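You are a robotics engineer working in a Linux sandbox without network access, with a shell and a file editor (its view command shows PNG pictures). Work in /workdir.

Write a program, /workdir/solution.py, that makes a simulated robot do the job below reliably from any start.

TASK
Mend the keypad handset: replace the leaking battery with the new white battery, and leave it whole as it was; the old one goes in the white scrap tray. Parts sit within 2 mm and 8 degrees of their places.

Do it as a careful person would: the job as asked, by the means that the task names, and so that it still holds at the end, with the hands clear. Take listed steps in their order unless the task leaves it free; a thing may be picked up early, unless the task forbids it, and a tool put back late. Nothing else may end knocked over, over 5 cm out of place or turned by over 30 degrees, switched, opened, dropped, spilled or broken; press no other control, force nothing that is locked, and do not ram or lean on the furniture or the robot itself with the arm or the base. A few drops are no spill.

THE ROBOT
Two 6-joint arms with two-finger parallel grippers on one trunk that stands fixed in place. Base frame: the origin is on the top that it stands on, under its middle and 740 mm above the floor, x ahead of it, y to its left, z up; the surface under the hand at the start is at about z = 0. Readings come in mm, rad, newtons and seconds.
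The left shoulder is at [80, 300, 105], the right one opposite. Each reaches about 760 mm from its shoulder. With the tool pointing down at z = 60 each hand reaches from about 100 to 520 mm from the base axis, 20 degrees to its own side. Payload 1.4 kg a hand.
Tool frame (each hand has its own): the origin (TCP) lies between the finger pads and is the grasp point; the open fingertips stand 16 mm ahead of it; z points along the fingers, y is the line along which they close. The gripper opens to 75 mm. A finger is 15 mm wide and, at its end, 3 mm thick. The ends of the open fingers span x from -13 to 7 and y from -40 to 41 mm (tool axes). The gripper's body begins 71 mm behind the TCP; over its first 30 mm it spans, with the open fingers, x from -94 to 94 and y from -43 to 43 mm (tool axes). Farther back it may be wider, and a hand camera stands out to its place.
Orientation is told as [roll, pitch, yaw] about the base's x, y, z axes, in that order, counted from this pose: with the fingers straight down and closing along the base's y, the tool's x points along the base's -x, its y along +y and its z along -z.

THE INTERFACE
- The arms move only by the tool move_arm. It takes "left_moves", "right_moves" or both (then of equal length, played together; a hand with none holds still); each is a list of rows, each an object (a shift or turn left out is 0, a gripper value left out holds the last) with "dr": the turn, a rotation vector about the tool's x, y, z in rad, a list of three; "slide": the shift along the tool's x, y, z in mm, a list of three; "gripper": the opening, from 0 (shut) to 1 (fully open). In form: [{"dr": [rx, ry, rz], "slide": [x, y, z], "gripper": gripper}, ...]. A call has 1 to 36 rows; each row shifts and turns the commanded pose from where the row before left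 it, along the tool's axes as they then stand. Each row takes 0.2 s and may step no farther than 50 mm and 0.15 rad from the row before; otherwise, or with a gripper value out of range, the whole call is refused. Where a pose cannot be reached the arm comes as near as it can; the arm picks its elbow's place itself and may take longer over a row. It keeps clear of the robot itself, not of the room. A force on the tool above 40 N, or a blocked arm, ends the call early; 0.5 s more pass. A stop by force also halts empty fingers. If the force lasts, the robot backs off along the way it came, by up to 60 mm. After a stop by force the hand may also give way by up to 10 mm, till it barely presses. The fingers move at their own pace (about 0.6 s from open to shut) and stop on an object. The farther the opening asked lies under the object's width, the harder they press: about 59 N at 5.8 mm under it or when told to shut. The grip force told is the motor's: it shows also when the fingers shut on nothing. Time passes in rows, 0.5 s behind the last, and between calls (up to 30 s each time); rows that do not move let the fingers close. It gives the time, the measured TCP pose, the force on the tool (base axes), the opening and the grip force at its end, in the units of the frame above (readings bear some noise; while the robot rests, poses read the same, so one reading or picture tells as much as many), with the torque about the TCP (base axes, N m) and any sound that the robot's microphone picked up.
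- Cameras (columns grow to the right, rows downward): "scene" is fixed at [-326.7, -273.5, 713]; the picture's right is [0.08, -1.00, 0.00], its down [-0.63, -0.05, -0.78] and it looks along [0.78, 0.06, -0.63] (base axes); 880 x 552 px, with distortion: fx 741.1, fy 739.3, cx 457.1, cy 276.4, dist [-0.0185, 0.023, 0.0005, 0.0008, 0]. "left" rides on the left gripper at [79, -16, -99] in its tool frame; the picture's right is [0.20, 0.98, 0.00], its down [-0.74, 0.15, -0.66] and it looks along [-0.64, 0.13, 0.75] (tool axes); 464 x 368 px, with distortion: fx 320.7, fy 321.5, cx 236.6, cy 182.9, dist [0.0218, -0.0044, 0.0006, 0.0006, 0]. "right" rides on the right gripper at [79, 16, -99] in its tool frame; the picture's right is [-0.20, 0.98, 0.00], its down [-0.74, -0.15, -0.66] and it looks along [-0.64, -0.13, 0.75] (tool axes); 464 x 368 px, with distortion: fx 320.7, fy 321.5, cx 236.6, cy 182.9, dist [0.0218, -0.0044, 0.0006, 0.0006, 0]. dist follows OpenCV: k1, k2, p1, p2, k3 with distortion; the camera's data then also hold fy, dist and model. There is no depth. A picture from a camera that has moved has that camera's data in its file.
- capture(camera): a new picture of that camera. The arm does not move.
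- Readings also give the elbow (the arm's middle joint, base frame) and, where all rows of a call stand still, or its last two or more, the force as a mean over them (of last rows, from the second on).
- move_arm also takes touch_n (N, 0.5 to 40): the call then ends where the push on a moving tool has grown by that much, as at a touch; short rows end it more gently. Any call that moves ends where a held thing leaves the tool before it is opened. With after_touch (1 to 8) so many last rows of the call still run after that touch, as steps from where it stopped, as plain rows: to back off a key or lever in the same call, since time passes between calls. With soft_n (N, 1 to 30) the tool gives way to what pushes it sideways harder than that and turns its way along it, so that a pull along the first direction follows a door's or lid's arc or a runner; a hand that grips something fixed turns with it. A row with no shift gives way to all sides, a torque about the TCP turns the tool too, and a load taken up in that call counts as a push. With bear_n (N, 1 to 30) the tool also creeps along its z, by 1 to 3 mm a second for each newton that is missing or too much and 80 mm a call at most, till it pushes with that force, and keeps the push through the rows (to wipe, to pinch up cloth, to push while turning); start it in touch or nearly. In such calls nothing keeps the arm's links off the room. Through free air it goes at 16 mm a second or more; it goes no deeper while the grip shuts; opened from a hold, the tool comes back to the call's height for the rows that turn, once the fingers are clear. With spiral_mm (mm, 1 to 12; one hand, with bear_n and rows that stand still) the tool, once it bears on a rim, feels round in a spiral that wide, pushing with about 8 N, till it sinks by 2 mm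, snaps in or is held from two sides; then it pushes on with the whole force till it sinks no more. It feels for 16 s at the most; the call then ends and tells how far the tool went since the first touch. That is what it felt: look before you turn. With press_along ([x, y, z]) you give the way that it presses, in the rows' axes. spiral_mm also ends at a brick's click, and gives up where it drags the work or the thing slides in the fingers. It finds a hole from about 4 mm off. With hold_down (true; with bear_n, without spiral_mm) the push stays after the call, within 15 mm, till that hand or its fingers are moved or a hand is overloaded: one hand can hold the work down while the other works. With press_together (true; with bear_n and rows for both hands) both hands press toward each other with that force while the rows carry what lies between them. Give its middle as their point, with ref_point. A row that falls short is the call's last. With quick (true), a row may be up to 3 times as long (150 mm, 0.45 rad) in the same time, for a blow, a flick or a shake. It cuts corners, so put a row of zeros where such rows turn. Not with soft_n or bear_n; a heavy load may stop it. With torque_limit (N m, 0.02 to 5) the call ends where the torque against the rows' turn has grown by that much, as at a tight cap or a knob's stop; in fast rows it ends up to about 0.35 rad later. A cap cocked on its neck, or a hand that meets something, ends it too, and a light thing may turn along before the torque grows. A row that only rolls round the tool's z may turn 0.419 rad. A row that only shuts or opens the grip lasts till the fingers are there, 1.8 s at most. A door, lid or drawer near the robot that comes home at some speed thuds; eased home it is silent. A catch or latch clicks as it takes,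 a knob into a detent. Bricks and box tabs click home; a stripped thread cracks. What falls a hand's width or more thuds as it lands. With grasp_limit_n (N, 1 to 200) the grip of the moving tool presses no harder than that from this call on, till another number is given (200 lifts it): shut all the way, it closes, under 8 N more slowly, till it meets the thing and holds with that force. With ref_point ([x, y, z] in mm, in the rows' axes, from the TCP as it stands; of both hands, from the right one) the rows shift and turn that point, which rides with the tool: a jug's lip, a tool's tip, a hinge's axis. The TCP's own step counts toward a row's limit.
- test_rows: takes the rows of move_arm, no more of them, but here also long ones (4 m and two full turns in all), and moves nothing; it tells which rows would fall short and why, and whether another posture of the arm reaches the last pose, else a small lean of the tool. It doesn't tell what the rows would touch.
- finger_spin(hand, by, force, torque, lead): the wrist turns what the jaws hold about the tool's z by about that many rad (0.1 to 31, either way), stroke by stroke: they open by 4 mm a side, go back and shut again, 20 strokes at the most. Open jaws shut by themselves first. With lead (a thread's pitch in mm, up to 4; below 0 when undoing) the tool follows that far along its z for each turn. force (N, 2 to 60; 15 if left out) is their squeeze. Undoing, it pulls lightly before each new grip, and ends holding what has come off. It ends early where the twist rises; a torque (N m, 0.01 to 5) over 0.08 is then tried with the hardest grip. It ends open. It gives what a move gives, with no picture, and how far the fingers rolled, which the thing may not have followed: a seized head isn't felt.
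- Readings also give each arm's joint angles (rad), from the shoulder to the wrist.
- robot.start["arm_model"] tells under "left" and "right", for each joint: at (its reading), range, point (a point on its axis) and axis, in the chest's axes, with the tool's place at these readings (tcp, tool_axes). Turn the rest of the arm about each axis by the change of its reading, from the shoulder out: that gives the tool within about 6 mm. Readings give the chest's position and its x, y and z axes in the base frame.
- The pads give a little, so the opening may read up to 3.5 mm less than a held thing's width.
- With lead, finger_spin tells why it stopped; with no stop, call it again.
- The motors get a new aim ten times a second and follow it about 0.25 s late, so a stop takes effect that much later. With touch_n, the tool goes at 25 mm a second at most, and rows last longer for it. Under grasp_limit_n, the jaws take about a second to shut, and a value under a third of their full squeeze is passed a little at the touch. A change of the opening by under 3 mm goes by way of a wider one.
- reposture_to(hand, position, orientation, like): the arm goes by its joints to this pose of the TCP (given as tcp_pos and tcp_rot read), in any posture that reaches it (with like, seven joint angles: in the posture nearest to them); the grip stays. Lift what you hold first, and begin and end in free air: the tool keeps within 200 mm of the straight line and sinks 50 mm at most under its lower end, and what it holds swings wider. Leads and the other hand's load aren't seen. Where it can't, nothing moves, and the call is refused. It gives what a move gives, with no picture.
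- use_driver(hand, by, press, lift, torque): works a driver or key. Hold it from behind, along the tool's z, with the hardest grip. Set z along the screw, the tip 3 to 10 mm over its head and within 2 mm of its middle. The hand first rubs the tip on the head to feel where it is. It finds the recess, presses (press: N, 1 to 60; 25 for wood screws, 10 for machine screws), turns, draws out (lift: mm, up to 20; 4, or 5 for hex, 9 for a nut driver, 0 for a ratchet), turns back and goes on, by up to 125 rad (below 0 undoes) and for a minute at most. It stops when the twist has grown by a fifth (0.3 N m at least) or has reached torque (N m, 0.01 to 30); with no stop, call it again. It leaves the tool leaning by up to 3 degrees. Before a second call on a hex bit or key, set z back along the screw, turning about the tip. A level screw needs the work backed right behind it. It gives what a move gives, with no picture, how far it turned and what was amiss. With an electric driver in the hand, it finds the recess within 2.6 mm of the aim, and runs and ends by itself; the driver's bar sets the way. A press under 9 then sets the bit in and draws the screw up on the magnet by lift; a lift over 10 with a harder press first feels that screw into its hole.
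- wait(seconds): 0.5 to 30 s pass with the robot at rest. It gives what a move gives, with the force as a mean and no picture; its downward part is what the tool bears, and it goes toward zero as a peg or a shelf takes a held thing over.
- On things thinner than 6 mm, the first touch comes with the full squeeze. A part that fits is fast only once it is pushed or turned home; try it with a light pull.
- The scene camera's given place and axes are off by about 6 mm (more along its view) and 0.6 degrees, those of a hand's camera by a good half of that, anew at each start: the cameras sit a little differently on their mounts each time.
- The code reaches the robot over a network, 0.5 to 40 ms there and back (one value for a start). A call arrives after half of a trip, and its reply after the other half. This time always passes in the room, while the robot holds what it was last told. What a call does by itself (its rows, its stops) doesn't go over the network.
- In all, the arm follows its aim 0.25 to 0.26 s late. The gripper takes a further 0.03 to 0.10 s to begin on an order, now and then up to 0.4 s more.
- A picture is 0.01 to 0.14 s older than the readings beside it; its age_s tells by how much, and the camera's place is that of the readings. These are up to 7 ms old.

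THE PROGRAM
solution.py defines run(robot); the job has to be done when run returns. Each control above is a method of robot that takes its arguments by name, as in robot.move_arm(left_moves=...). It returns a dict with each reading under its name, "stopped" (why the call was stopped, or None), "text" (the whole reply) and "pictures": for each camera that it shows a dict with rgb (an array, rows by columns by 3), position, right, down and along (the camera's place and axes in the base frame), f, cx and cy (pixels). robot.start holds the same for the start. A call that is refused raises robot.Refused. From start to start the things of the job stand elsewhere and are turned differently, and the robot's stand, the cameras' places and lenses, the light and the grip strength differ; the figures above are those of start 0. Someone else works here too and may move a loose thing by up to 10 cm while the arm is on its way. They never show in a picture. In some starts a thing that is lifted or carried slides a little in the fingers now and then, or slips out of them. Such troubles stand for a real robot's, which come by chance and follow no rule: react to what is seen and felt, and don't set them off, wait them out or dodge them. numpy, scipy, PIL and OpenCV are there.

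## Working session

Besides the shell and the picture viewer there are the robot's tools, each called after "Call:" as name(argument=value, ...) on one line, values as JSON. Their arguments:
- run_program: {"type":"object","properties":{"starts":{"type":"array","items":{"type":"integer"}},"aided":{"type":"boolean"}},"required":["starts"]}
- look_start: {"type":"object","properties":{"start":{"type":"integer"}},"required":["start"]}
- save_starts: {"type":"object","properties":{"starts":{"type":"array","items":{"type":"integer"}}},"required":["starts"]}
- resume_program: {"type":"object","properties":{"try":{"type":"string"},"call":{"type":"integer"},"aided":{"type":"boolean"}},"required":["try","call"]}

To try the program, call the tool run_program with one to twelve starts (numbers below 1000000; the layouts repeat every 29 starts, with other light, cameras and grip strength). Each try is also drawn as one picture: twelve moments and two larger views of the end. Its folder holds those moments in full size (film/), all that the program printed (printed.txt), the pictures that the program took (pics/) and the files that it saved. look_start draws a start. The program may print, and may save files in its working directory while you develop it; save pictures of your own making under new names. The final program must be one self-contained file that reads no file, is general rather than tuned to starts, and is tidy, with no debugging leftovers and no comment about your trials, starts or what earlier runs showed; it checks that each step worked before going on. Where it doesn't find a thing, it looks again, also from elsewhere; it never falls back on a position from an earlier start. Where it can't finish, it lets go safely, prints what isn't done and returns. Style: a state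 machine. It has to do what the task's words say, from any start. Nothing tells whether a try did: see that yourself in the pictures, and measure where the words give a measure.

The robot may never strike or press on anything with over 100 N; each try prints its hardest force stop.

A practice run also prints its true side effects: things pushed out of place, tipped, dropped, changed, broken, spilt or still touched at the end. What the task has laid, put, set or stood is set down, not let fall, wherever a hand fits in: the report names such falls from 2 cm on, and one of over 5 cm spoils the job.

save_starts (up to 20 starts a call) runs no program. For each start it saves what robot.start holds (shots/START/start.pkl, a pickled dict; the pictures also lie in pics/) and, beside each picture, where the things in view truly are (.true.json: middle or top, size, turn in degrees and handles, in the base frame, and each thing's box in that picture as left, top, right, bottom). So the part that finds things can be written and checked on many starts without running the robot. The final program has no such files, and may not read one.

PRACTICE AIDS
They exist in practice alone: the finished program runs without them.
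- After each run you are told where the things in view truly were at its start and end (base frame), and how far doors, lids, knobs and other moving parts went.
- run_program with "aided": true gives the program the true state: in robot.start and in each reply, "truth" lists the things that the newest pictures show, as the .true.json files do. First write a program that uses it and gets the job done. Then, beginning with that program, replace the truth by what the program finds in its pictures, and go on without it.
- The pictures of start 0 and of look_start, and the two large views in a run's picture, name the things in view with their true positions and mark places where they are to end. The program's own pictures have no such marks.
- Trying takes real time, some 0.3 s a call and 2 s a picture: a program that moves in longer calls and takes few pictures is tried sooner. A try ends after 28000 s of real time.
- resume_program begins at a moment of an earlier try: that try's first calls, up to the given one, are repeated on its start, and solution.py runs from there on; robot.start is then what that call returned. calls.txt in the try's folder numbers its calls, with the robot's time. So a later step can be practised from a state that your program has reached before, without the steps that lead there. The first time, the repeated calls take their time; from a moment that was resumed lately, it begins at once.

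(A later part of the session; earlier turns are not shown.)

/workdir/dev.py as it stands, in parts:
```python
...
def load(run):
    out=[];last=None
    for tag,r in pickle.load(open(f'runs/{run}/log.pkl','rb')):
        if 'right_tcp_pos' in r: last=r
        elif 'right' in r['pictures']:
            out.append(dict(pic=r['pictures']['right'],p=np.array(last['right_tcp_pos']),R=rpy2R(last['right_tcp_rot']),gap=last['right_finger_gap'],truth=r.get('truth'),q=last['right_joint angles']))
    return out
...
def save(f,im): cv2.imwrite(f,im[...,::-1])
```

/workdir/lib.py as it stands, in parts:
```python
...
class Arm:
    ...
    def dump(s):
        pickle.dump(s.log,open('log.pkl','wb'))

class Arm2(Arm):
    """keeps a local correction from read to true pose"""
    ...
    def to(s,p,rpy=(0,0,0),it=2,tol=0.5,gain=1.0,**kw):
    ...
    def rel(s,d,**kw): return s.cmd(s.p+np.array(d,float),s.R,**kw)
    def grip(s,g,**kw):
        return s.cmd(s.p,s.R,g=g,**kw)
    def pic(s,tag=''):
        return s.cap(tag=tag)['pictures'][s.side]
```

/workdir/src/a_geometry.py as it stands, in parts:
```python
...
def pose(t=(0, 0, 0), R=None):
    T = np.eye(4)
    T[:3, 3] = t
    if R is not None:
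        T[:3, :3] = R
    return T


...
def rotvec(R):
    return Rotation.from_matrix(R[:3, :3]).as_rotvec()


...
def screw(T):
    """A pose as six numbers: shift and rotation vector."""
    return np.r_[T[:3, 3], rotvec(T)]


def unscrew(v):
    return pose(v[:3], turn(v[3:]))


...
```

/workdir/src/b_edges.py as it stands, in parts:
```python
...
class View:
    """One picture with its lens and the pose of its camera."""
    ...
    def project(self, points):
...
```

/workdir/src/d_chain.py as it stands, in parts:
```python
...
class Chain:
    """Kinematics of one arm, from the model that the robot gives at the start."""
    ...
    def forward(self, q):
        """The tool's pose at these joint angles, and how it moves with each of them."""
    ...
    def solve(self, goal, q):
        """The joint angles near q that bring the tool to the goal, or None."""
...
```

```bash
cd /workdir; python3 -c "import matplotlib; print(matplotlib.__version__)"; cat runs/014_start2/printed.txt | head; python3 -c "
import pickle,numpy as np
np.set_printoptions(precision=1,suppress=True,linewidth=200)
L=pickle.load(open('runs/014_start2/id.pkl','rb'))
for i,(tag,q,qm,F,Tq,t,j) in enumerate(L[:67]):
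    print(tag.ljust(5),'cmd',(q-L[0][1])*1000,'meas',(qm-L[0][1])*1000,'err',(q-qm)*1000,F)
"
```

```text
go    cmd [0. 0. 0. 0. 0. 0.] meas [ -4.2  14.2 -12.8  14.5 -14.3  -5.8] err [  4.2 -14.2  12.8 -14.5  14.3   5.8] [4.7, 0.2, 1.6]
tri   cmd [0. 0. 0. 0. 0. 0.] meas [ -3.9  14.  -12.5  14.3 -14.3  -7.5] err [  3.9 -14.   12.5 -14.3  14.3   7.5] [2.2, 0.8, -0.1]
tri   cmd [ 2.5  2.5 -2.5  5.   5.   5. ] meas [ -0.6  14.9 -13.8  16.3  -4.9   1.7] err [  3.1 -12.4  11.3 -11.3   9.9   3.3] [1.4, 0.1, 0.0]
tri   cmd [ 5.  5. -5. 10. 10. 10.] meas [ -0.4  15.1 -13.6  15.9  -4.9  -0.1] err [  5.4 -10.1   8.6  -5.9  14.9  10.1] [1.7, 0.2, 0.7]
tri   cmd [ 7.5  7.5 -7.5 15.  15.  15. ] meas [  1.6  15.5 -14.2  17.8  -1.    6.9] err [ 5.9 -8.   6.7 -2.8 16.   8.1] [0.9, 0.2, -0.2]
tri   cmd [ 10.  10. -10.  20.  20.  20.] meas [  4.9  15.5 -13.7  18.6   9.7  14.3] err [ 5.1 -5.5  3.7  1.4 10.3  5.7] [0.4, -0.8, -0.3]
tri   cmd [ 12.5  12.5 -12.5  25.   25.   25. ] meas [  7.6  15.3 -13.3  24.6  16.1  22.2] err [ 4.9 -2.8  0.8  0.4  8.9  2.8] [-2.6, -2.5, -1.4]
tri   cmd [ 15.  15. -15.  30.  30.  30.] meas [  8.   14.5 -13.   22.7  15.9  20.5] err [ 7.   0.5 -2.   7.3 14.1  9.5] [-1.4, 0.1, -1.2]
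tri   cmd [ 17.5  17.5 -17.5  35.   35.   35. ] meas [ 14.4  16.6 -14.4  30.9  25.6  31.2] err [ 3.1  0.9 -3.1  4.1  9.4  3.8] [-1.6, -1.9, -0.8]
tri   cmd [ 20.  20. -20.  40.  40.  40.] meas [ 14.6  15.2 -12.7  28.8  26.4  31.4] err [ 5.4  4.8 -7.3 11.2 13.6  8.6] [-0.5, -0.6, -0.8]
tri   cmd [ 17.5  17.5 -17.5  35.   35.   35. ] meas [ 14.5  15.6 -13.2  29.   26.4  31.3] err [ 3.   1.9 -4.3  6.   8.6  3.7] [-1.2, -0.3, -0.8]
tri   cmd [ 15.  15. -15.  30.  30.  30.] meas [ 11.6  16.1 -14.   28.4  24.6  30.4] err [ 3.4 -1.1 -1.   1.6  5.4 -0.4] [-0.7, -2.1, -0.4]
tri   cmd [ 12.5  12.5 -12.5  25.   25.   25. ] meas [ 12.8  15.9 -14.1  28.6  24.5  29.5] err [-0.3 -3.4  1.6 -3.6  0.5 -4.5] [-1.7, -0.6, -1.8]
tri   cmd [ 10.  10. -10.  20.  20.  20.] meas [ 10.2  15.4 -13.4  26.9  21.6  21.8] err [-0.2 -5.4  3.4 -6.9 -1.6 -1.8] [-2.4, -1.3, -0.6]
tri   cmd [ 7.5  7.5 -7.5 15.  15.  15. ] meas [  8.   15.3 -14.   18.8  18.9  22.5] err [-0.5 -7.8  6.5 -3.8 -3.9 -7.5] [4.3, 2.8, 1.3]
tri   cmd [ 5.  5. -5. 10. 10. 10.] meas [  8.4  17.  -15.3  19.7  17.   18.9] err [ -3.4 -12.   10.3  -9.7  -7.   -8.9] [-2.0, 0.6, -0.3]
tri   cmd [ 2.5  2.5 -2.5  5.   5.   5. ] meas [  8.6  15.2 -13.1  18.6  15.2  18.1] err [ -6.1 -12.7  10.6 -13.6 -10.2 -13.1] [1.2, -0.3, -0.5]
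tri   cmd [-0. -0. -0.  0.  0.  0.] meas [  8.   13.9 -12.7  13.9  12.8  11.4] err [ -8.  -13.9  12.7 -13.9 -12.8 -11.4] [1.0, 0.7, 0.5]
tri   cmd [-2.5 -2.5  2.5 -5.  -5.  -5. ] meas [  4.3  15.2 -14.4  14.    1.8   4.6] err [ -6.8 -17.7  16.9 -19.   -6.8  -9.6] [0.6, 2.4, -0.7]
tri   cmd [ -5.  -5.   5. -10. -10. -10.] meas [  1.9  13.8 -11.5   7.    1.6  -0.9] err [ -6.9 -18.8  16.5 -17.  -11.6  -9.1] [5.4, 3.3, 1.5]
tri   cmd [ -7.5  -7.5   7.5 -15.  -15.  -15. ] meas [ 0.9  9.6 -3.  -2.2 -5.1 -1. ] err [ -8.4 -17.1  10.5 -12.8  -9.9 -14. ] [2.9, 2.6, 0.6]
tri   cmd [-10. -10.  10. -20. -20. -20.] meas [ -4.2   8.7  -1.9  -7.7 -13.1  -9.2] err [ -5.8 -18.7  11.9 -12.3  -6.9 -10.8] [3.4, 1.0, 1.0]
tri   cmd [-12.5 -12.5  12.5 -25.  -25.  -25. ] meas [ -7.2   2.8   2.6 -11.5 -21.3 -17.3] err [ -5.3 -15.3   9.9 -13.5  -3.7  -7.7] [3.2, 1.6, 0.2]
tri   cmd [-15. -15.  15. -30. -30. -30.] meas [ -8.7   3.6   1.2 -10.8 -21.3 -17.7] err [ -6.3 -18.6  13.8 -19.2  -8.7 -12.3] [2.0, 1.4, -0.2]
tri   cmd [-17.5 -17.5  17.5 -35.  -35.  -35. ] meas [ -9.9  -0.5   6.9 -23.7 -22.8 -24.1] err [ -7.6 -17.   10.6 -11.3 -12.2 -10.9] [1.1, 1.9, 0.1]
tri   cmd [-20. -20.  20. -40. -40. -40.] meas [-13.3  -3.   10.1 -29.3 -31.1 -31.5] err [ -6.7 -17.    9.9 -10.7  -8.9  -8.5] [5.1, 2.8, 1.2]
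tri   cmd [-17.5 -17.5  17.5 -35.  -35.  -35. ] meas [-12.9  -1.4   9.2 -27.5 -29.7 -29.2] err [ -4.6 -16.1   8.3  -7.5  -5.3  -5.8] [0.9, 0.3, -1.3]
tri   cmd [-15. -15.  15. -30. -30. -30.] meas [-12.   -3.3  10.9 -29.1 -29.  -28.3] err [ -3.  -11.7   4.1  -0.9  -1.   -1.7] [3.4, 2.0, 0.7]
tri   cmd [-12.5 -12.5  12.5 -25.  -25.  -25. ] meas [-10.1  -3.1  11.8 -29.5 -27.  -27.3] err [-2.4 -9.4  0.7  4.5  2.   2.3] [0.9, -0.3, 0.4]
tri   cmd [-10. -10.  10. -20. -20. -20.] meas [-10.7  -1.9  10.6 -20.1 -27.4 -27.8] err [ 0.7 -8.1 -0.6  0.1  7.4  7.8] [-1.5, -0.4, -0.9]
tri   cmd [ -7.5  -7.5   7.5 -15.  -15.  -15. ] meas [ -8.9  -1.3  10.  -21.2 -21.4 -23. ] err [ 1.4 -6.2 -2.5  6.2  6.4  8. ] [0.4, -0.7, 0.4]
tri   cmd [ -5.  -5.   5. -10. -10. -10.] meas [ -6.7  -0.2   9.3 -16.5 -16.5 -17.8] err [ 1.7 -4.8 -4.3  6.5  6.5  7.8] [-1.1, -1.1, 1.4]
tri   cmd [-2.5 -2.5  2.5 -5.  -5.  -5. ] meas [ -7.   -1.5   9.4 -15.3 -16.5 -18.1] err [ 4.5 -1.  -6.9 10.3 11.5 13.1] [-1.1, -0.9, -1.3]
tri   cmd [-0. -0. -0.  0.  0.  0.] meas [ -4.6  -1.8   3.5  -4.7 -10.2  -9.6] err [ 4.6  1.8 -3.5  4.7 10.2  9.6] [0.1, -0.7, -0.4]
rnd   cmd [  0.5  18.  -14.2  35.9 -15.1  -6.1] meas [ -5.1   7.8  -4.1  27.9 -15.3  -8.6] err [  5.6  10.2 -10.2   8.    0.2   2.5] [-4.2, -2.6, -2.2]
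still cmd [  0.5  18.  -14.2  35.9 -15.1  -6.1] meas [ -4.9   7.7  -4.5  27.5 -14.9  -8.4] err [ 5.4 10.3 -9.7  8.4 -0.2  2.3] [-2.6, -1.7, -1.0]
rnd   cmd [ 13.1  -3.6   2.  -37.8  20.3   3.1] meas [  8.1   7.8  -5.4 -27.4  10.2   0.4] err [  5.  -11.4   7.4 -10.4  10.    2.6] [1.1, 0.6, 0.2]
rnd   cmd [ -6.8  11.5  -7.9  -3.7 -29.3  -7.8] meas [  0.4   8.3  -3.6 -10.9 -25.6  -0.6] err [-7.2  3.2 -4.3  7.1 -3.6 -7.2] [-1.8, -0.3, -0.6]
rnd   cmd [-11.9  -9.5  10.  -17.6  -1.2  38.5] meas [ -6.5   5.5   4.4 -13.7  -6.1  31.4] err [ -5.4 -15.    5.6  -3.9   4.9   7.1] [4.1, 1.3, 0.1]
rnd   cmd [ 18.5   9.    1.6 -17.8 -27.1  37.6] meas [ 16.4   7.2   1.1 -11.8 -22.3  37.3] err [ 2.1  1.8  0.6 -6.1 -4.9  0.3] [0.5, -0.7, -0.6]
rnd   cmd [  0.6 -15.4   4.9  22.1   9.   33.4] meas [ 8.4  7.2 -0.7 18.1  1.1 33.8] err [ -7.7 -22.5   5.6   4.    7.9  -0.4] [-1.2, 0.9, -2.2]
rnd   cmd [-18.4   1.1  -1.6 -35.   11.3  28.2] meas [-14.2   5.1   1.8 -19.7   3.3  30.4] err [ -4.2  -4.   -3.5 -15.3   8.   -2.2] [-4.4, -0.4, -1.2]
rnd   cmd [ 3.7 -9.6 13.6  0.8  0.9 20.2] meas [-1.   6.6 -1.3  2.4  2.8 27.2] err [  4.7 -16.2  14.9  -1.7  -1.9  -6.9] [1.7, 0.8, 0.8]
rnd   cmd [-14.1  12.8   7.3  23.  -24.7  24.2] meas [ -7.5   6.    1.5  21.4 -18.6  27.9] err [-6.5  6.8  5.8  1.5 -6.1 -3.8] [-2.0, -0.8, -0.6]
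rnd   cmd [-12.3 -16.7  14.2  28.9  30.1  -2.2] meas [-8.   4.3  2.8 29.7 23.2 10.8] err [ -4.4 -21.1  11.4  -0.8   6.9 -13.1] [0.1, 1.2, -0.5]
rnd   cmd [ -9.  -19.7   5.8  17.6  26.8 -17.4] meas [-7.5 -3.9  3.7 26.  21.5 -8.9] err [ -1.5 -15.8   2.1  -8.4   5.4  -8.6] [-0.9, -0.8, -0.4]
still cmd [ -9.  -19.7   5.8  17.6  26.8 -17.4] meas [-6.9 -4.7  4.1 24.5 22.2 -8.2] err [ -2.2 -15.    1.7  -6.9   4.6  -9.2] [-0.6, 0.0, -0.4]
rnd   cmd [-11.4   5.6  12.2  37.1 -28.   -1.4] meas [ -6.6  -2.1   3.1  38.6 -19.4  -4.1] err [-4.7  7.7  9.1 -1.5 -8.5  2.6] [-3.0, -1.1, -0.6]
rnd   cmd [ 15.8  -3.1   3.6 -38.   13.9  33.5] meas [ 11.3  -4.7   4.4 -24.2   4.   28.5] err [  4.5   1.6  -0.8 -13.9   9.9   5. ] [-2.6, -2.0, -1.0]
rnd   cmd [ 13.1  15.4   6.4 -20.4  21.5 -23.1] meas [ 10.4   2.8   1.9 -20.2  12.7 -14. ] err [ 2.7 12.6  4.5 -0.1  8.8 -9.1] [-2.9, -1.8, 0.1]
rnd   cmd [ 13.3 -17.5  13.  -26.8 -10.  -14.7] meas [ 11.9  -0.4   2.2 -20.1  -5.4 -12.6] err [  1.4 -17.1  10.8  -6.8  -4.5  -2.1] [2.0, 0.3, -0.3]
rnd   cmd [  7.7 -12.9  -4.1 -39.5 -19.   -6.3] meas [  9.3  -0.4  -0.6 -21.9 -12.  -10.2] err [ -1.7 -12.4  -3.5 -17.6  -7.    3.9] [-2.9, -0.9, -2.4]
rnd   cmd [-15.8   5.3  -4.8  18.   12.3  -5.5] meas [-11.3   0.5  -0.2  12.9   3.7 -11. ] err [-4.5  4.8 -4.6  5.1  8.6  5.5] [0.4, 0.5, -0.7]
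rnd   cmd [ 14.7   5.3  12.4 -12.7   3.5 -24.3] meas [  9.9   0.    2.2   1.    2.9 -18. ] err [  4.7   5.3  10.2 -13.7   0.6  -6.3] [-2.1, -0.8, 0.1]
rnd   cmd [ 19.8 -10.3  -9.7 -34.1 -19.4  21.1] meas [ 15.6  -0.2  -3.6 -20.8 -14.6  15. ] err [  4.2 -10.1  -6.1 -13.3  -4.8   6. ] [-2.3, -2.6, -1.3]
rnd   cmd [  7.9 -14.9  -5.   -6.3  13.2  -3.5] meas [10.4 -1.2 -3.  -7.7  5.3  5.1] err [ -2.5 -13.6  -1.9   1.4   7.9  -8.6] [0.6, 0.0, -1.5]
rnd   cmd [  3.5  13.6   9.1 -10.8  -4.1 -10.6] meas [ 9.9  2.5 -2.3 -9.9  2.9  0.7] err [ -6.5  11.1  11.3  -0.9  -7.  -11.3] [-2.6, -0.9, -0.1]
still cmd [  3.5  13.6   9.1 -10.8  -4.1 -10.6] meas [  9.4   2.2  -1.9 -10.    2.9   0.2] err [ -6.   11.4  10.9  -0.8  -7.  -10.8] [0.6, -0.1, 0.7]
rnd   cmd [-15.6 -11.9  -8.6 -14.9 -15.    6.1] meas [-10.4  -0.7  -3.   -8.2  -8.    1.3] err [ -5.2 -11.2  -5.6  -6.7  -7.    4.8] [-2.0, -0.5, -1.9]
rnd   cmd [18.9 11.  11.6 20.7  7.8 33.4] meas [13.3  4.  -1.5 22.3  1.9 28.8] err [ 5.5  7.  13.1 -1.6  5.9  4.6] [-2.0, -1.6, -0.7]
rnd   cmd [  7.6   0.  -16.9  -0.9 -23.  -29.4] meas [ 10.1   1.4  -2.9   8.1 -13.3 -15.7] err [ -2.5  -1.4 -14.   -9.1  -9.7 -13.7] [-3.1, -1.2, -2.3]
rnd   cmd [  0.2  11.4  -8.2  21.5   2.1 -28.1] meas [  4.6   4.   -5.   19.2  -8.3 -21. ] err [-4.4  7.4 -3.2  2.3 10.4 -7.1] [-3.2, -0.9, -1.3]
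rnd   cmd [ 18.6  -3.9  -8.2  27.8 -30.   18.7] meas [ 12.5   2.3  -5.5  23.3 -27.3   8.9] err [ 6.1 -6.2 -2.7  4.5 -2.8  9.8] [0.3, -0.9, -0.7]
rnd   cmd [-12.5  -4.3 -10.7  27.3  -8.8  38. ] meas [ -3.1   1.8  -5.6  24.5 -14.9  30.3] err [-9.4 -6.1 -5.1  2.8  6.1  7.7] [-1.6, -0.2, -1.3]
rnd   cmd [  5.    7.7   0.9 -15.3  -8.4  35.3] meas [  3.3   1.9  -4.4  -6.8 -13.4  33.1] err [ 1.7  5.8  5.3 -8.5  5.   2.2] [-0.9, -0.3, 0.7]
rnd   cmd [-12.   19.5  10.3 -11.2  11.3  -9.5] meas [-4.2 11.1 -2.9 -6.2  2.2 -4.1] err [-7.8  8.5 13.3 -5.   9.1 -5.4] [-0.1, 1.0, 1.0]
rnd   cmd [ -4.7   0.2 -19.3  -0.5  37.7 -17.2] meas [-2.9  8.6 -9.4 -2.1 27.7 -6.8] err [ -1.8  -8.5  -9.9   1.6  10.1 -10.3] [-0.9, -0.5, -2.3]Traceback (most recent call last):
  File "<string>", line 1, in <module>
    import matplotlib; print(matplotlib.__version__)
    ^^^^^^^^^^^^^^^^^
ModuleNotFoundError: No module named 'matplotlib'
```

```bash
cd /workdir; cat > t2.py <<'EOF'
from eng import *
exec(open('src/d_chain.py').read())
from scipy.optimize import least_squares
P=pickle.load(open('posed.pkl','rb'))
s=pickle.load(open('shots/2/start.pkl','rb')); ch=Chain(s,'right')
M0=np.mean([inv(pose(d['p'],d['R']))@View(d['pic']).T for d in P],0); u,_,v=np.linalg.svd(M0[:3,:3]); M0[:3,:3]=u@v
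print(M0)
print(np.std([screw(inv(M0)@inv(pose(d['p'],d['R']))@View(d['pic']).T) for d in P],0))
Q=[ch.solve(pose(d['p'],d['R']),ch.rest) for d in P]
def res(x,full=False):
    r=[]
    for d,q in zip(P,Q):
        T=unscrew(x[12:18])@ch.forward(q+x[:6])[0]@unscrew(x[6:12])
        O=d['T']@inv(M0)
        r.append(np.r_[O[:3,3]-T[:3,3],np.degrees(rotvec(O@inv(T)))])
    r=np.array(r)
    if full: return r
    return np.r_[(r*[1,1,1,3,3,3]).ravel(),x[:6]/.03,x[6:9]/3,x[9:12]/.01,x[12:15]/.3,x[15:]/.002]
f=least_squares(res,np.zeros(18),x_scale=np.r_[[.01]*6,[1]*3,[.01]*3,[1]*3,[.01]*3]); print(np.degrees(f.x[:6]),f.x[6:9],np.degrees(f.x[9:12]),f.x[12:])
r=res(f.x,True); print(r.std(0))
for i in range(0,len(P)):
    print(i,P[i]['p'],r[i].round(2),np.degrees(ch.solve(P[i]['T']@inv(M0)@inv(unscrew(f.x[6:12])),Q[i])-Q[i]-f.x[:6]).round(2))
EOF
python3 t2.py
```

```text
[[ -0.203  -0.739  -0.643  78.645]
 [  0.979  -0.152  -0.134  15.891]
 [  0.001  -0.657   0.754 -99.545]
 [  0.      0.      0.      1.   ]]
[0.327 0.245 0.225 0.001 0.001 0.001]
[-0.876  0.489  0.131  1.33   0.93   0.674] [-2.553  1.301  3.857] [-0.177  0.267  0.039] [ 1.079  0.031 -0.111 -0.     0.003  0.014]
[0.581 1.091 0.826 0.134 0.201 0.143]
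0 [ 348.7 -159.7   87.4] [-0.29 -0.64 -0.06  0.04  0.17 -0.17] [ 0.45  1.45 -1.68  0.54 -0.15 -0.21]
1 [ 351.  -156.9   66.6] [ 0.16 -1.18 -0.4  -0.07  0.24 -0.19] [ 0.37  1.55 -1.69  0.55 -0.09 -0.25]
2 [ 372.6 -156.4   54.8] [ 0.36 -0.42  0.08  0.03  0.12 -0.07] [ 0.5   1.54 -1.92  0.65 -0.13 -0.25]
3 [ 370.9 -157.4   42.4] [-0.37  0.47  0.48 -0.14  0.14  0.13] [ 0.76  1.5  -1.96  0.81  0.02 -0.2 ]
4 [ 370.9 -157.1   42.1] [-0.3   0.74  0.59 -0.04  0.15  0.15] [ 0.75  1.51 -2.    0.81 -0.08 -0.22]
5 [ 370.8 -156.7   56.3] [ 0.66  0.62 -0.06 -0.03 -0.05  0.08] [ 0.7   1.57 -1.96  0.52 -0.01 -0.2 ]
6 [ 372.3 -157.    88.4] [ 0.53  1.44 -0.21  0.08 -0.06  0.09] [ 0.78  1.63 -2.01  0.45 -0.11 -0.13]
7 [ 348.8 -159.6   87.6] [-0.18 -0.57 -0.11  0.08  0.18 -0.16] [ 0.44  1.47 -1.7   0.53 -0.19 -0.23]
8 [ 351.5 -157.6   66.7] [-0.06 -1.12 -0.13 -0.15  0.13 -0.11] [ 0.46  1.44 -1.61  0.51  0.02 -0.25]
9 [ 367.9 -156.1   55.6] [-0.04  0.22  0.66  0.02 -0.06 -0.01] [ 0.65  1.32 -1.74  0.52 -0.05 -0.16]
10 [ 363.8 -156.5   34.8] [ 0.88 -0.33 -0.03  0.1   0.13 -0.05] [ 0.46  1.59 -1.98  0.64 -0.2  -0.32]
11 [ 363.5 -158.    59.8] [ 0.46  0.92 -0.37  0.15 -0.02  0.05] [ 0.67  1.53 -1.81  0.37 -0.18 -0.2 ]
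12 [ 363.8 -248.3   50.1] [ 0.76  2.83  0.6   0.16  0.05 -0.01] [ 1.2   1.63 -2.07  0.63 -0.19  0.38]
13 [ 345.8 -158.    65.2] [ 1.04 -0.43 -0.26  0.18  0.05 -0.04] [ 0.36  1.54 -1.72  0.32 -0.25 -0.41]
14 [ 371.2 -158.4   54.7] [-0.5   0.61  0.75 -0.03  0.08  0.11] [ 0.75  1.41 -1.89  0.73 -0.05 -0.18]
15 [ 336.1 -158.    54.7] [ 0.48 -1.66 -1.73 -0.1   0.34  0.09] [ 0.09  1.68 -1.19 -0.08 -0.36 -0.76]
16 [ 371.7 -157.2   56.6] [ 0.28 -1.76 -0.14 -0.05  0.31 -0.28] [ 0.16  1.54 -1.84  0.77 -0.16 -0.39]
17 [ 371.4 -158.    57.1] [-0.35  0.52 -0.41 -0.08  0.2   0.07] [ 0.76  1.56 -1.6   0.41 -0.03 -0.14]
18 [ 371.4 -157.4   61.3] [ 1.5  -0.46  1.19  0.07 -0.25 -0.33] [ 0.49  1.51 -2.45  0.84 -0.03 -0.01]
19 [ 348.7 -159.6   88.3] [-0.27 -0.6  -0.11  0.04  0.16 -0.16] [ 0.46  1.45 -1.67  0.51 -0.15 -0.21]
20 [ 351.3 -158.2   67. ] [-0.3  -0.47  0.04 -0.05  0.16 -0.03] [ 0.53  1.44 -1.64  0.53 -0.08 -0.27]
21 [ 368.  -156.5   55.1] [-0.13  1.06  0.5   0.06  0.04  0.23] [ 0.76  1.46 -1.9   0.62 -0.13 -0.28]
22 [ 365.2 -157.7   42.7] [ 0.54  1.02 -0.06  0.22 -0.45  0.23] [ 0.74  1.12 -1.38 -0.07 -0.09 -0.31]
23 [ 364.9 -157.8   71. ] [ 0.52  0.79 -0.28  0.15 -0.13  0.08] [ 0.67  1.45 -1.73  0.27 -0.14 -0.24]
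24 [ 362.5 -249.7   43. ] [ 1.    2.33 -0.15  0.43 -0.18  0.14] [ 1.03  1.46 -1.71  0.18 -0.42  0.05]
25 [ 345.5 -159.    65.9] [ 0.81 -0.01 -0.62  0.08  0.06 -0.06] [ 0.48  1.59 -1.71  0.3  -0.16 -0.28]
26 [ 370.7 -160.1   55.2] [-0.65  0.76  0.95 -0.11  0.09  0.11] [ 0.81  1.42 -1.95  0.82  0.01 -0.12]
27 [ 336.1 -159.8   55.3] [ 0.31 -1.46 -1.97 -0.1   0.38  0.15] [ 0.13  1.72 -1.17 -0.1  -0.37 -0.78]
28 [ 371.2 -159.2   57. ] [ 0.77 -1.56  0.05 -0.06  0.08 -0.28] [ 0.21  1.45 -1.77  0.59 -0.05 -0.34]
29 [ 371.2 -156.5   57.6] [-0.44  0.67 -0.4  -0.04  0.17  0.19] [ 0.76  1.53 -1.57  0.37 -0.06 -0.25]
30 [ 370.9 -158.    61.1] [ 1.98 -0.69  1.32  0.11 -0.26 -0.37] [ 0.42  1.57 -2.56  0.89 -0.06 -0.04]
31 [ 371.1 -159.    34.4] [-0.31  0.11  0.59 -0.22 -0.12  0.02] [ 0.78  1.25 -1.68  0.56  0.2  -0.07]
32 [ 371.3 -156.4   34.4] [-0.2   0.46  0.87 -0.08 -0.25  0.08] [ 0.79  1.13 -1.59  0.42  0.11 -0.12]
33 [ 373.  -155.7   38.4] [-0.09 -0.08  0.76 -0.11 -0.15  0.02] [ 0.69  1.22 -1.69  0.53  0.1  -0.15]
34 [ 370.9 -156.5   60.1] [ 0.64  0.43 -0.35 -0.2  -0.62 -0.1 ] [ 0.82  1.1  -1.32 -0.12  0.35  0.1 ]
35 [ 215.  -160.3   64.7] [ 0.07 -1.68 -2.   -0.19  0.16 -0.08] [-0.12  1.48 -0.63 -0.48 -0.03 -0.86]
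36 [ 216.6 -159.1   31.2] [ 0.58 -1.43 -1.78 -0.31 -0.01 -0.09] [ 0.02  1.58 -0.85 -0.43  0.17 -0.71]
37 [ 221.  -156.    58.8] [ 1.11 -1.18 -2.47 -0.17 -0.11 -0.09] [-0.04  1.54 -0.65 -0.74  0.1  -0.77]
38 [ 347.2 -158.2   68. ] [ 0.32  0.77  0.36 -0.06 -0.13  0.09] [ 0.74  1.41 -1.72  0.37  0.04 -0.18]
39 [ 371.1 -159.    54.8] [-0.44  0.47  0.77 -0.16  0.1   0.13] [ 0.78  1.47 -1.97  0.82  0.06 -0.17]
40 [ 373.3 -157.2   48.2] [-0.3   0.62  0.9  -0.07  0.08  0.13] [ 0.76  1.45 -2.    0.82 -0.02 -0.19]
41 [ 372.  -158.1   58.3] [ 1.36 -1.7  -0.83 -0.11  0.02 -0.19] [ 0.19  1.55 -1.71  0.39  0.03 -0.44]
42 [ 369.9 -157.8   57. ] [-0.73  0.74 -0.48 -0.05  0.29  0.23] [ 0.78  1.58 -1.61  0.46 -0.09 -0.28]
43 [ 372.6 -161.1   55.9] [-0.06 -0.05 -0.51 -0.02  0.16 -0.02] [ 0.62  1.52 -1.5   0.29 -0.08 -0.19]
44 [ 370.5 -156.9   33.7] [ 0.57 -0.94  1.05 -0.01  0.06 -0.18] [ 0.44  1.39 -1.97  0.8  -0.07 -0.2 ]
45 [ 370.5 -156.9   33.6] [ 0.37 -0.04  1.25 -0.1  -0.02  0.  ] [ 0.65  1.37 -2.01  0.81  0.05 -0.18]
46 [ 369.2 -157.9   41.8] [ 0.89  0.72  0.18  0.   -0.19  0.12] [ 0.72  1.45 -1.88  0.42  0.01 -0.22]
47 [ 369.6 -157.4   66. ] [ 0.51  0.28 -0.21 -0.   -0.08  0.  ] [ 0.65  1.5  -1.84  0.43 -0.02 -0.17]
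48 [ 504.9 -148.5   58.2] [-0.49  1.61 -0.07  0.19 -0.05  0.12] [ 0.87  4.04 -7.39  3.42 -0.21 -0.06]
49 [ 505.9 -158.1   31.1] [-0.22  1.47  0.83  0.13 -0.19  0.04] [ 0.89  4.2  -8.03  3.78 -0.12  0.03]
50 [ 506.8 -156.    31.5] [ 0.04  1.85  1.15  0.3  -0.12  0.1 ] [ 0.87  4.66 -8.98  4.3  -0.3  -0.06]
51 [ 345.9 -157.1   65.3] [-0.2  -1.04 -0.25 -0.    0.3  -0.1 ] [ 0.38  1.52 -1.66  0.58 -0.18 -0.35]
52 [ 373.3 -157.    57.9] [-0.33  0.29  0.69 -0.12  0.14  0.02] [ 0.71  1.51 -2.02  0.85  0.   -0.13]
53 [ 361.5 -159.4   46.3] [ 0.07 -1.62 -0.41 -0.07  0.13 -0.07] [ 0.38  1.42 -1.61  0.49 -0.04 -0.37]
54 [ 370.1 -155.3   53.4] [ 0.09 -1.97 -0.54 -0.03  0.54 -0.16] [ 0.11  1.66 -1.94  0.94 -0.27 -0.58]
55 [ 370.4 -157.7   59.1] [-0.41  0.63 -0.46 -0.17  0.21  0.17] [ 0.82  1.6  -1.66  0.46  0.05 -0.17]
```

```bash
cd /workdir; python3 -c "
from eng import *
P=pickle.load(open('posed.pkl','rb'))
im=P[37]['pic']['rgb']; im2=P[13]['pic']['rgb']
def z(im,x0,y0,x1,y1,s=5):
    o=cv2.resize((255*(im[y0:y1,x0:x1]/255.)**.6).astype(np.uint8),None,fx=s,fy=s,interpolation=cv2.INTER_CUBIC)
    for x in range((x0//20+1)*20,x1,20): cv2.putText(o,str(x),((x-x0)*s-10,10),0,.35,(255,255,0))
    for y in range((y0//20+1)*20,y1,20):
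        cv2.putText(o,str(y),(0,(y-y0)*s+4),0,.35,(255,255,0))
        for x in range((x0//20+1)*20,x1,20): cv2.circle(o,((x-x0)*s+s//2,(y-y0)*s+s//2),1,(0,255,255),-1)
    return o
save('v/m.png',np.hstack([z(im2,40,110,190,310),z(im2,314,110,464,310)]))
"
```

```text
(no output)
```

View /workdir/v/m.png

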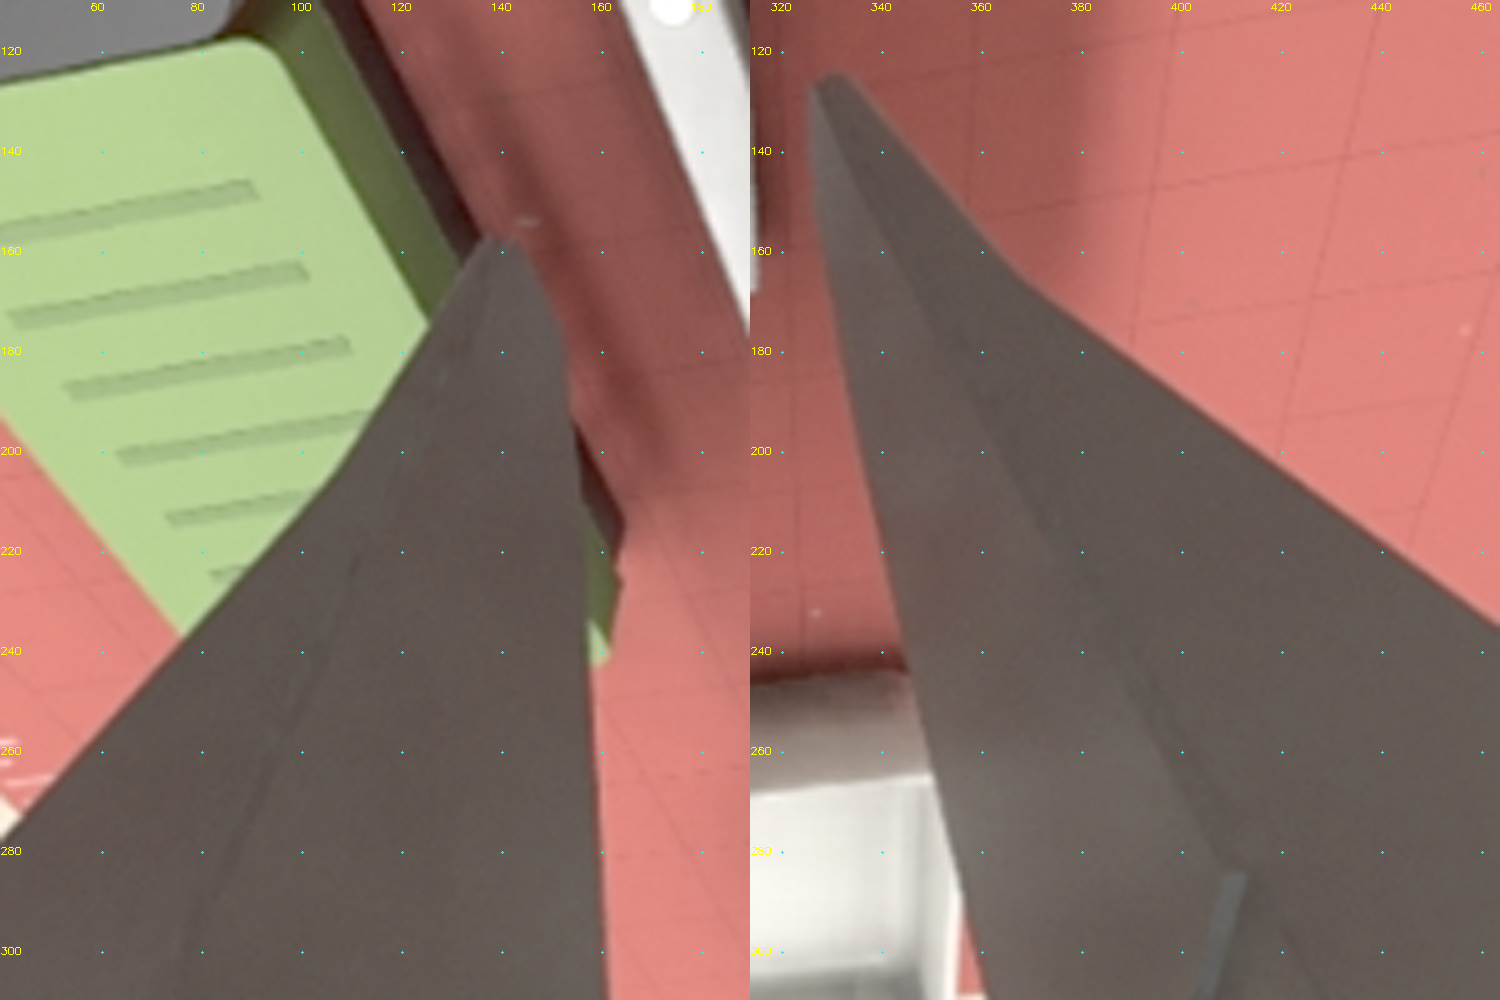

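```bash
cd /workdir; cat > t3.py <<'EOF'
from eng import *
from scipy.optimize import least_squares
P=pickle.load(open('posed.pkl','rb'))
shots=[pickle.load(open(f'shots/{i}/start.pkl','rb')) for i in range(40)]
DOWN=np.diag([-1.,1,-1])
def rd(s): return pose(s['right_tcp_pos'],Rotation.from_euler('xyz',s['right_tcp_rot']).as_matrix()@DOWN)
Ms=np.array([screw(inv(rd(s))@View(s['pictures']['right']).T) for s in shots]); print(Ms.mean(0),Ms.std(0)); print(Ms[:4],Ms[2])
M0=unscrew(Ms.mean(0))
v=View(P[13]['pic']); v.T=M0
def onplane(px,ax,val):
    K=np.array([[v.f[0],0,v.c[0]],[0,v.f[1],v.c[1]],[0,0,1]])
    n=cv2.undistortPoints(np.array(px,float).reshape(1,1,2),K,v.dist).ravel(); r=M0[:3,:3]@np.r_[n,1]
    return M0[:3,3]+r*(val-M0[ax,3])/r[ax]
for px in [(143,157),(151,172),(154,190),(161.5,310)]: print(onplane(px,1,-37.65))
EOF
python3 t3.py
```

```text
[ 78.947  16.3   -99.522  -0.515  -0.633   1.69 ] [0.514 0.426 0.182 0.001 0.001 0.001]
[[ 79.671  16.166 -99.545  -0.513  -0.631   1.689]
 [ 78.649  16.445 -99.727  -0.516  -0.632   1.688]
 [ 78.557  16.168 -99.684  -0.513  -0.633   1.69 ]
 [ 78.329  16.696 -99.602  -0.513  -0.634   1.69 ]] [ 78.557  16.168 -99.684  -0.513  -0.633   1.69 ]
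[  9.303 -37.65    7.652]
[  0.76 -37.65   8.14]
[ -5.352 -37.65    3.198]
[-34.381 -37.65  -36.116]
```

```bash
cd /workdir; cat >> t3.py <<'EOF'
L=[(143,157),(151,172),(154,190),(161.5,310)]; R=[(327,126),(326,140),(328,160),(361,310)]
def tri(pl,pr):
    def f(x): return np.r_[v.project([[x[0],-37.65-x[1],x[2]]])[0]-pl, v.project([[x[0],37.65+x[1],x[2]]])[0]-pr]
    return f
v.T=M0@pose(M0[:3,:3].T@np.array([0,0,0]))
for pl,pr in [((143,157),(327,126)),((137,158),(333,124.5)),((105,206),(368,165)),((151,172),(326,141)),((154,190),(328,160))]:
    f=tri(np.array(pl),np.array(pr)); r=least_squares(f,[0,0,10]); print(r.x,r.fun)
# silhouettes of all shots
ims=[]
for s in shots:
    im=s['pictures']['right']['rgb']; ims.append(np.hstack([im[125:205,115:175],im[95:175,305:365]]))
M=np.vstack([np.hstack(ims[k:k+8]) for k in range(0,40,8)])
save('v/m.png',cv2.resize(M,None,fx=2,fy=2,interpolation=cv2.INTER_CUBIC))
EOF
python3 t3.py
```

```text
[ 78.947  16.3   -99.522  -0.515  -0.633   1.69 ] [0.514 0.426 0.182 0.001 0.001 0.001]
[[ 79.671  16.166 -99.545  -0.513  -0.631   1.689]
 [ 78.649  16.445 -99.727  -0.516  -0.632   1.688]
 [ 78.557  16.168 -99.684  -0.513  -0.633   1.69 ]
 [ 78.329  16.696 -99.602  -0.513  -0.634   1.69 ]] [ 78.557  16.168 -99.684  -0.513  -0.633   1.69 ]
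[  9.303 -37.65    7.652]
[  0.76 -37.65   8.14]
[ -5.352 -37.65    3.198]
[-34.381 -37.65  -36.116]
[10.323 -0.936  5.646] [ 0.101  0.584 -0.095 -0.539]
[11.152  1.041  4.547] [ 0.068  0.392 -0.064 -0.361]
[ 12.113   5.467 -22.382] [-0.001 -0.006  0.001  0.005]
[ 3.058 -1.404  5.551] [-0.134 -0.797  0.125  0.739]
[-1.985 -1.929 -0.181] [-0.175 -1.091  0.162  1.012]
```

View /workdir/v/m.png

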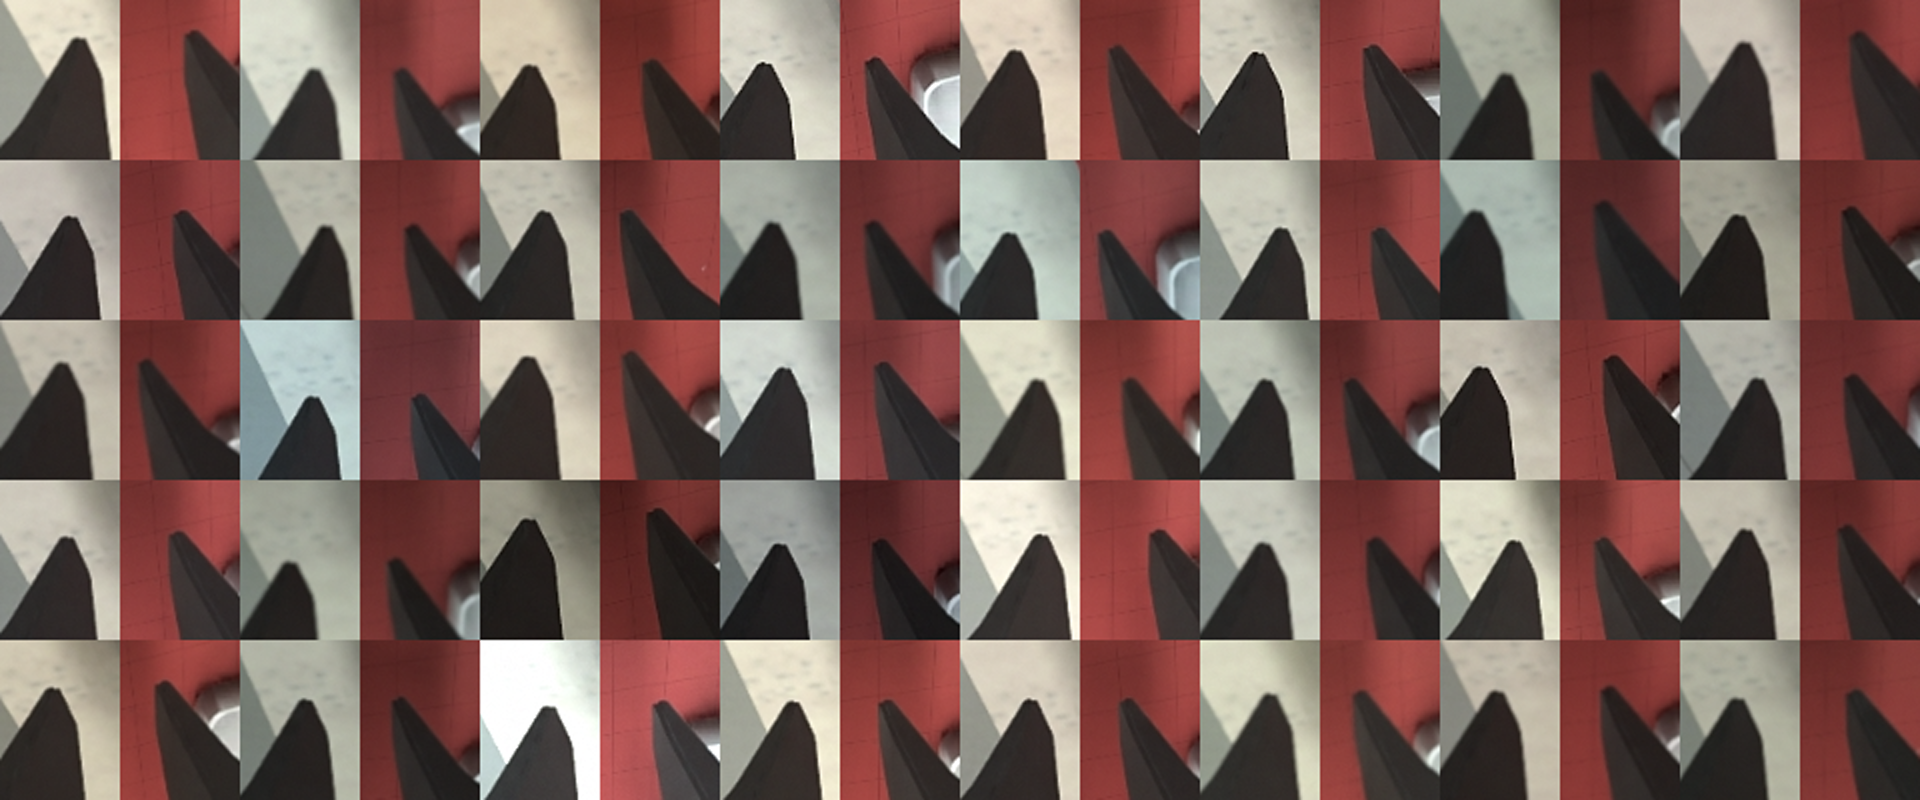

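```bash
cd /workdir; cat > solution.py <<'EOF'
import sys,os
sys.path.insert(0,'/workdir')
from lib import *
def run(robot):
    a=Arm2(robot); a.quiet=True
    a.to([330,-160,120],[0,-.15,0],it=0); a.pic()
    a.to([350,-160,75],[0,-.05,0],it=0); a.pic()
    a.to([372,-160,62],[0,-.05,0],it=0); a.pic()
    a.to([470,-160,80],[0,-.25,0],it=0); a.pic()
    a.to([220,-160,70],[0,0,0],it=0); a.pic()
    a.to([220,-240,60],[0,0,0],it=0); a.pic()
    a.to([300,-80,70],[0,0,0],it=0)
    for g in (1,.8,.6,.4,.2,0.0,1): a.grip(g,pad=3); a.pic()
    a.to([300,-80,42],[0,0,0],it=1,g=.5)
    a.quiet=False
    for k in range(7):
        a.rel([0,0,-4]); a.pic()
    a.rel([0,0,70])
    a.dump()
EOF
```

```text
(no output)
```

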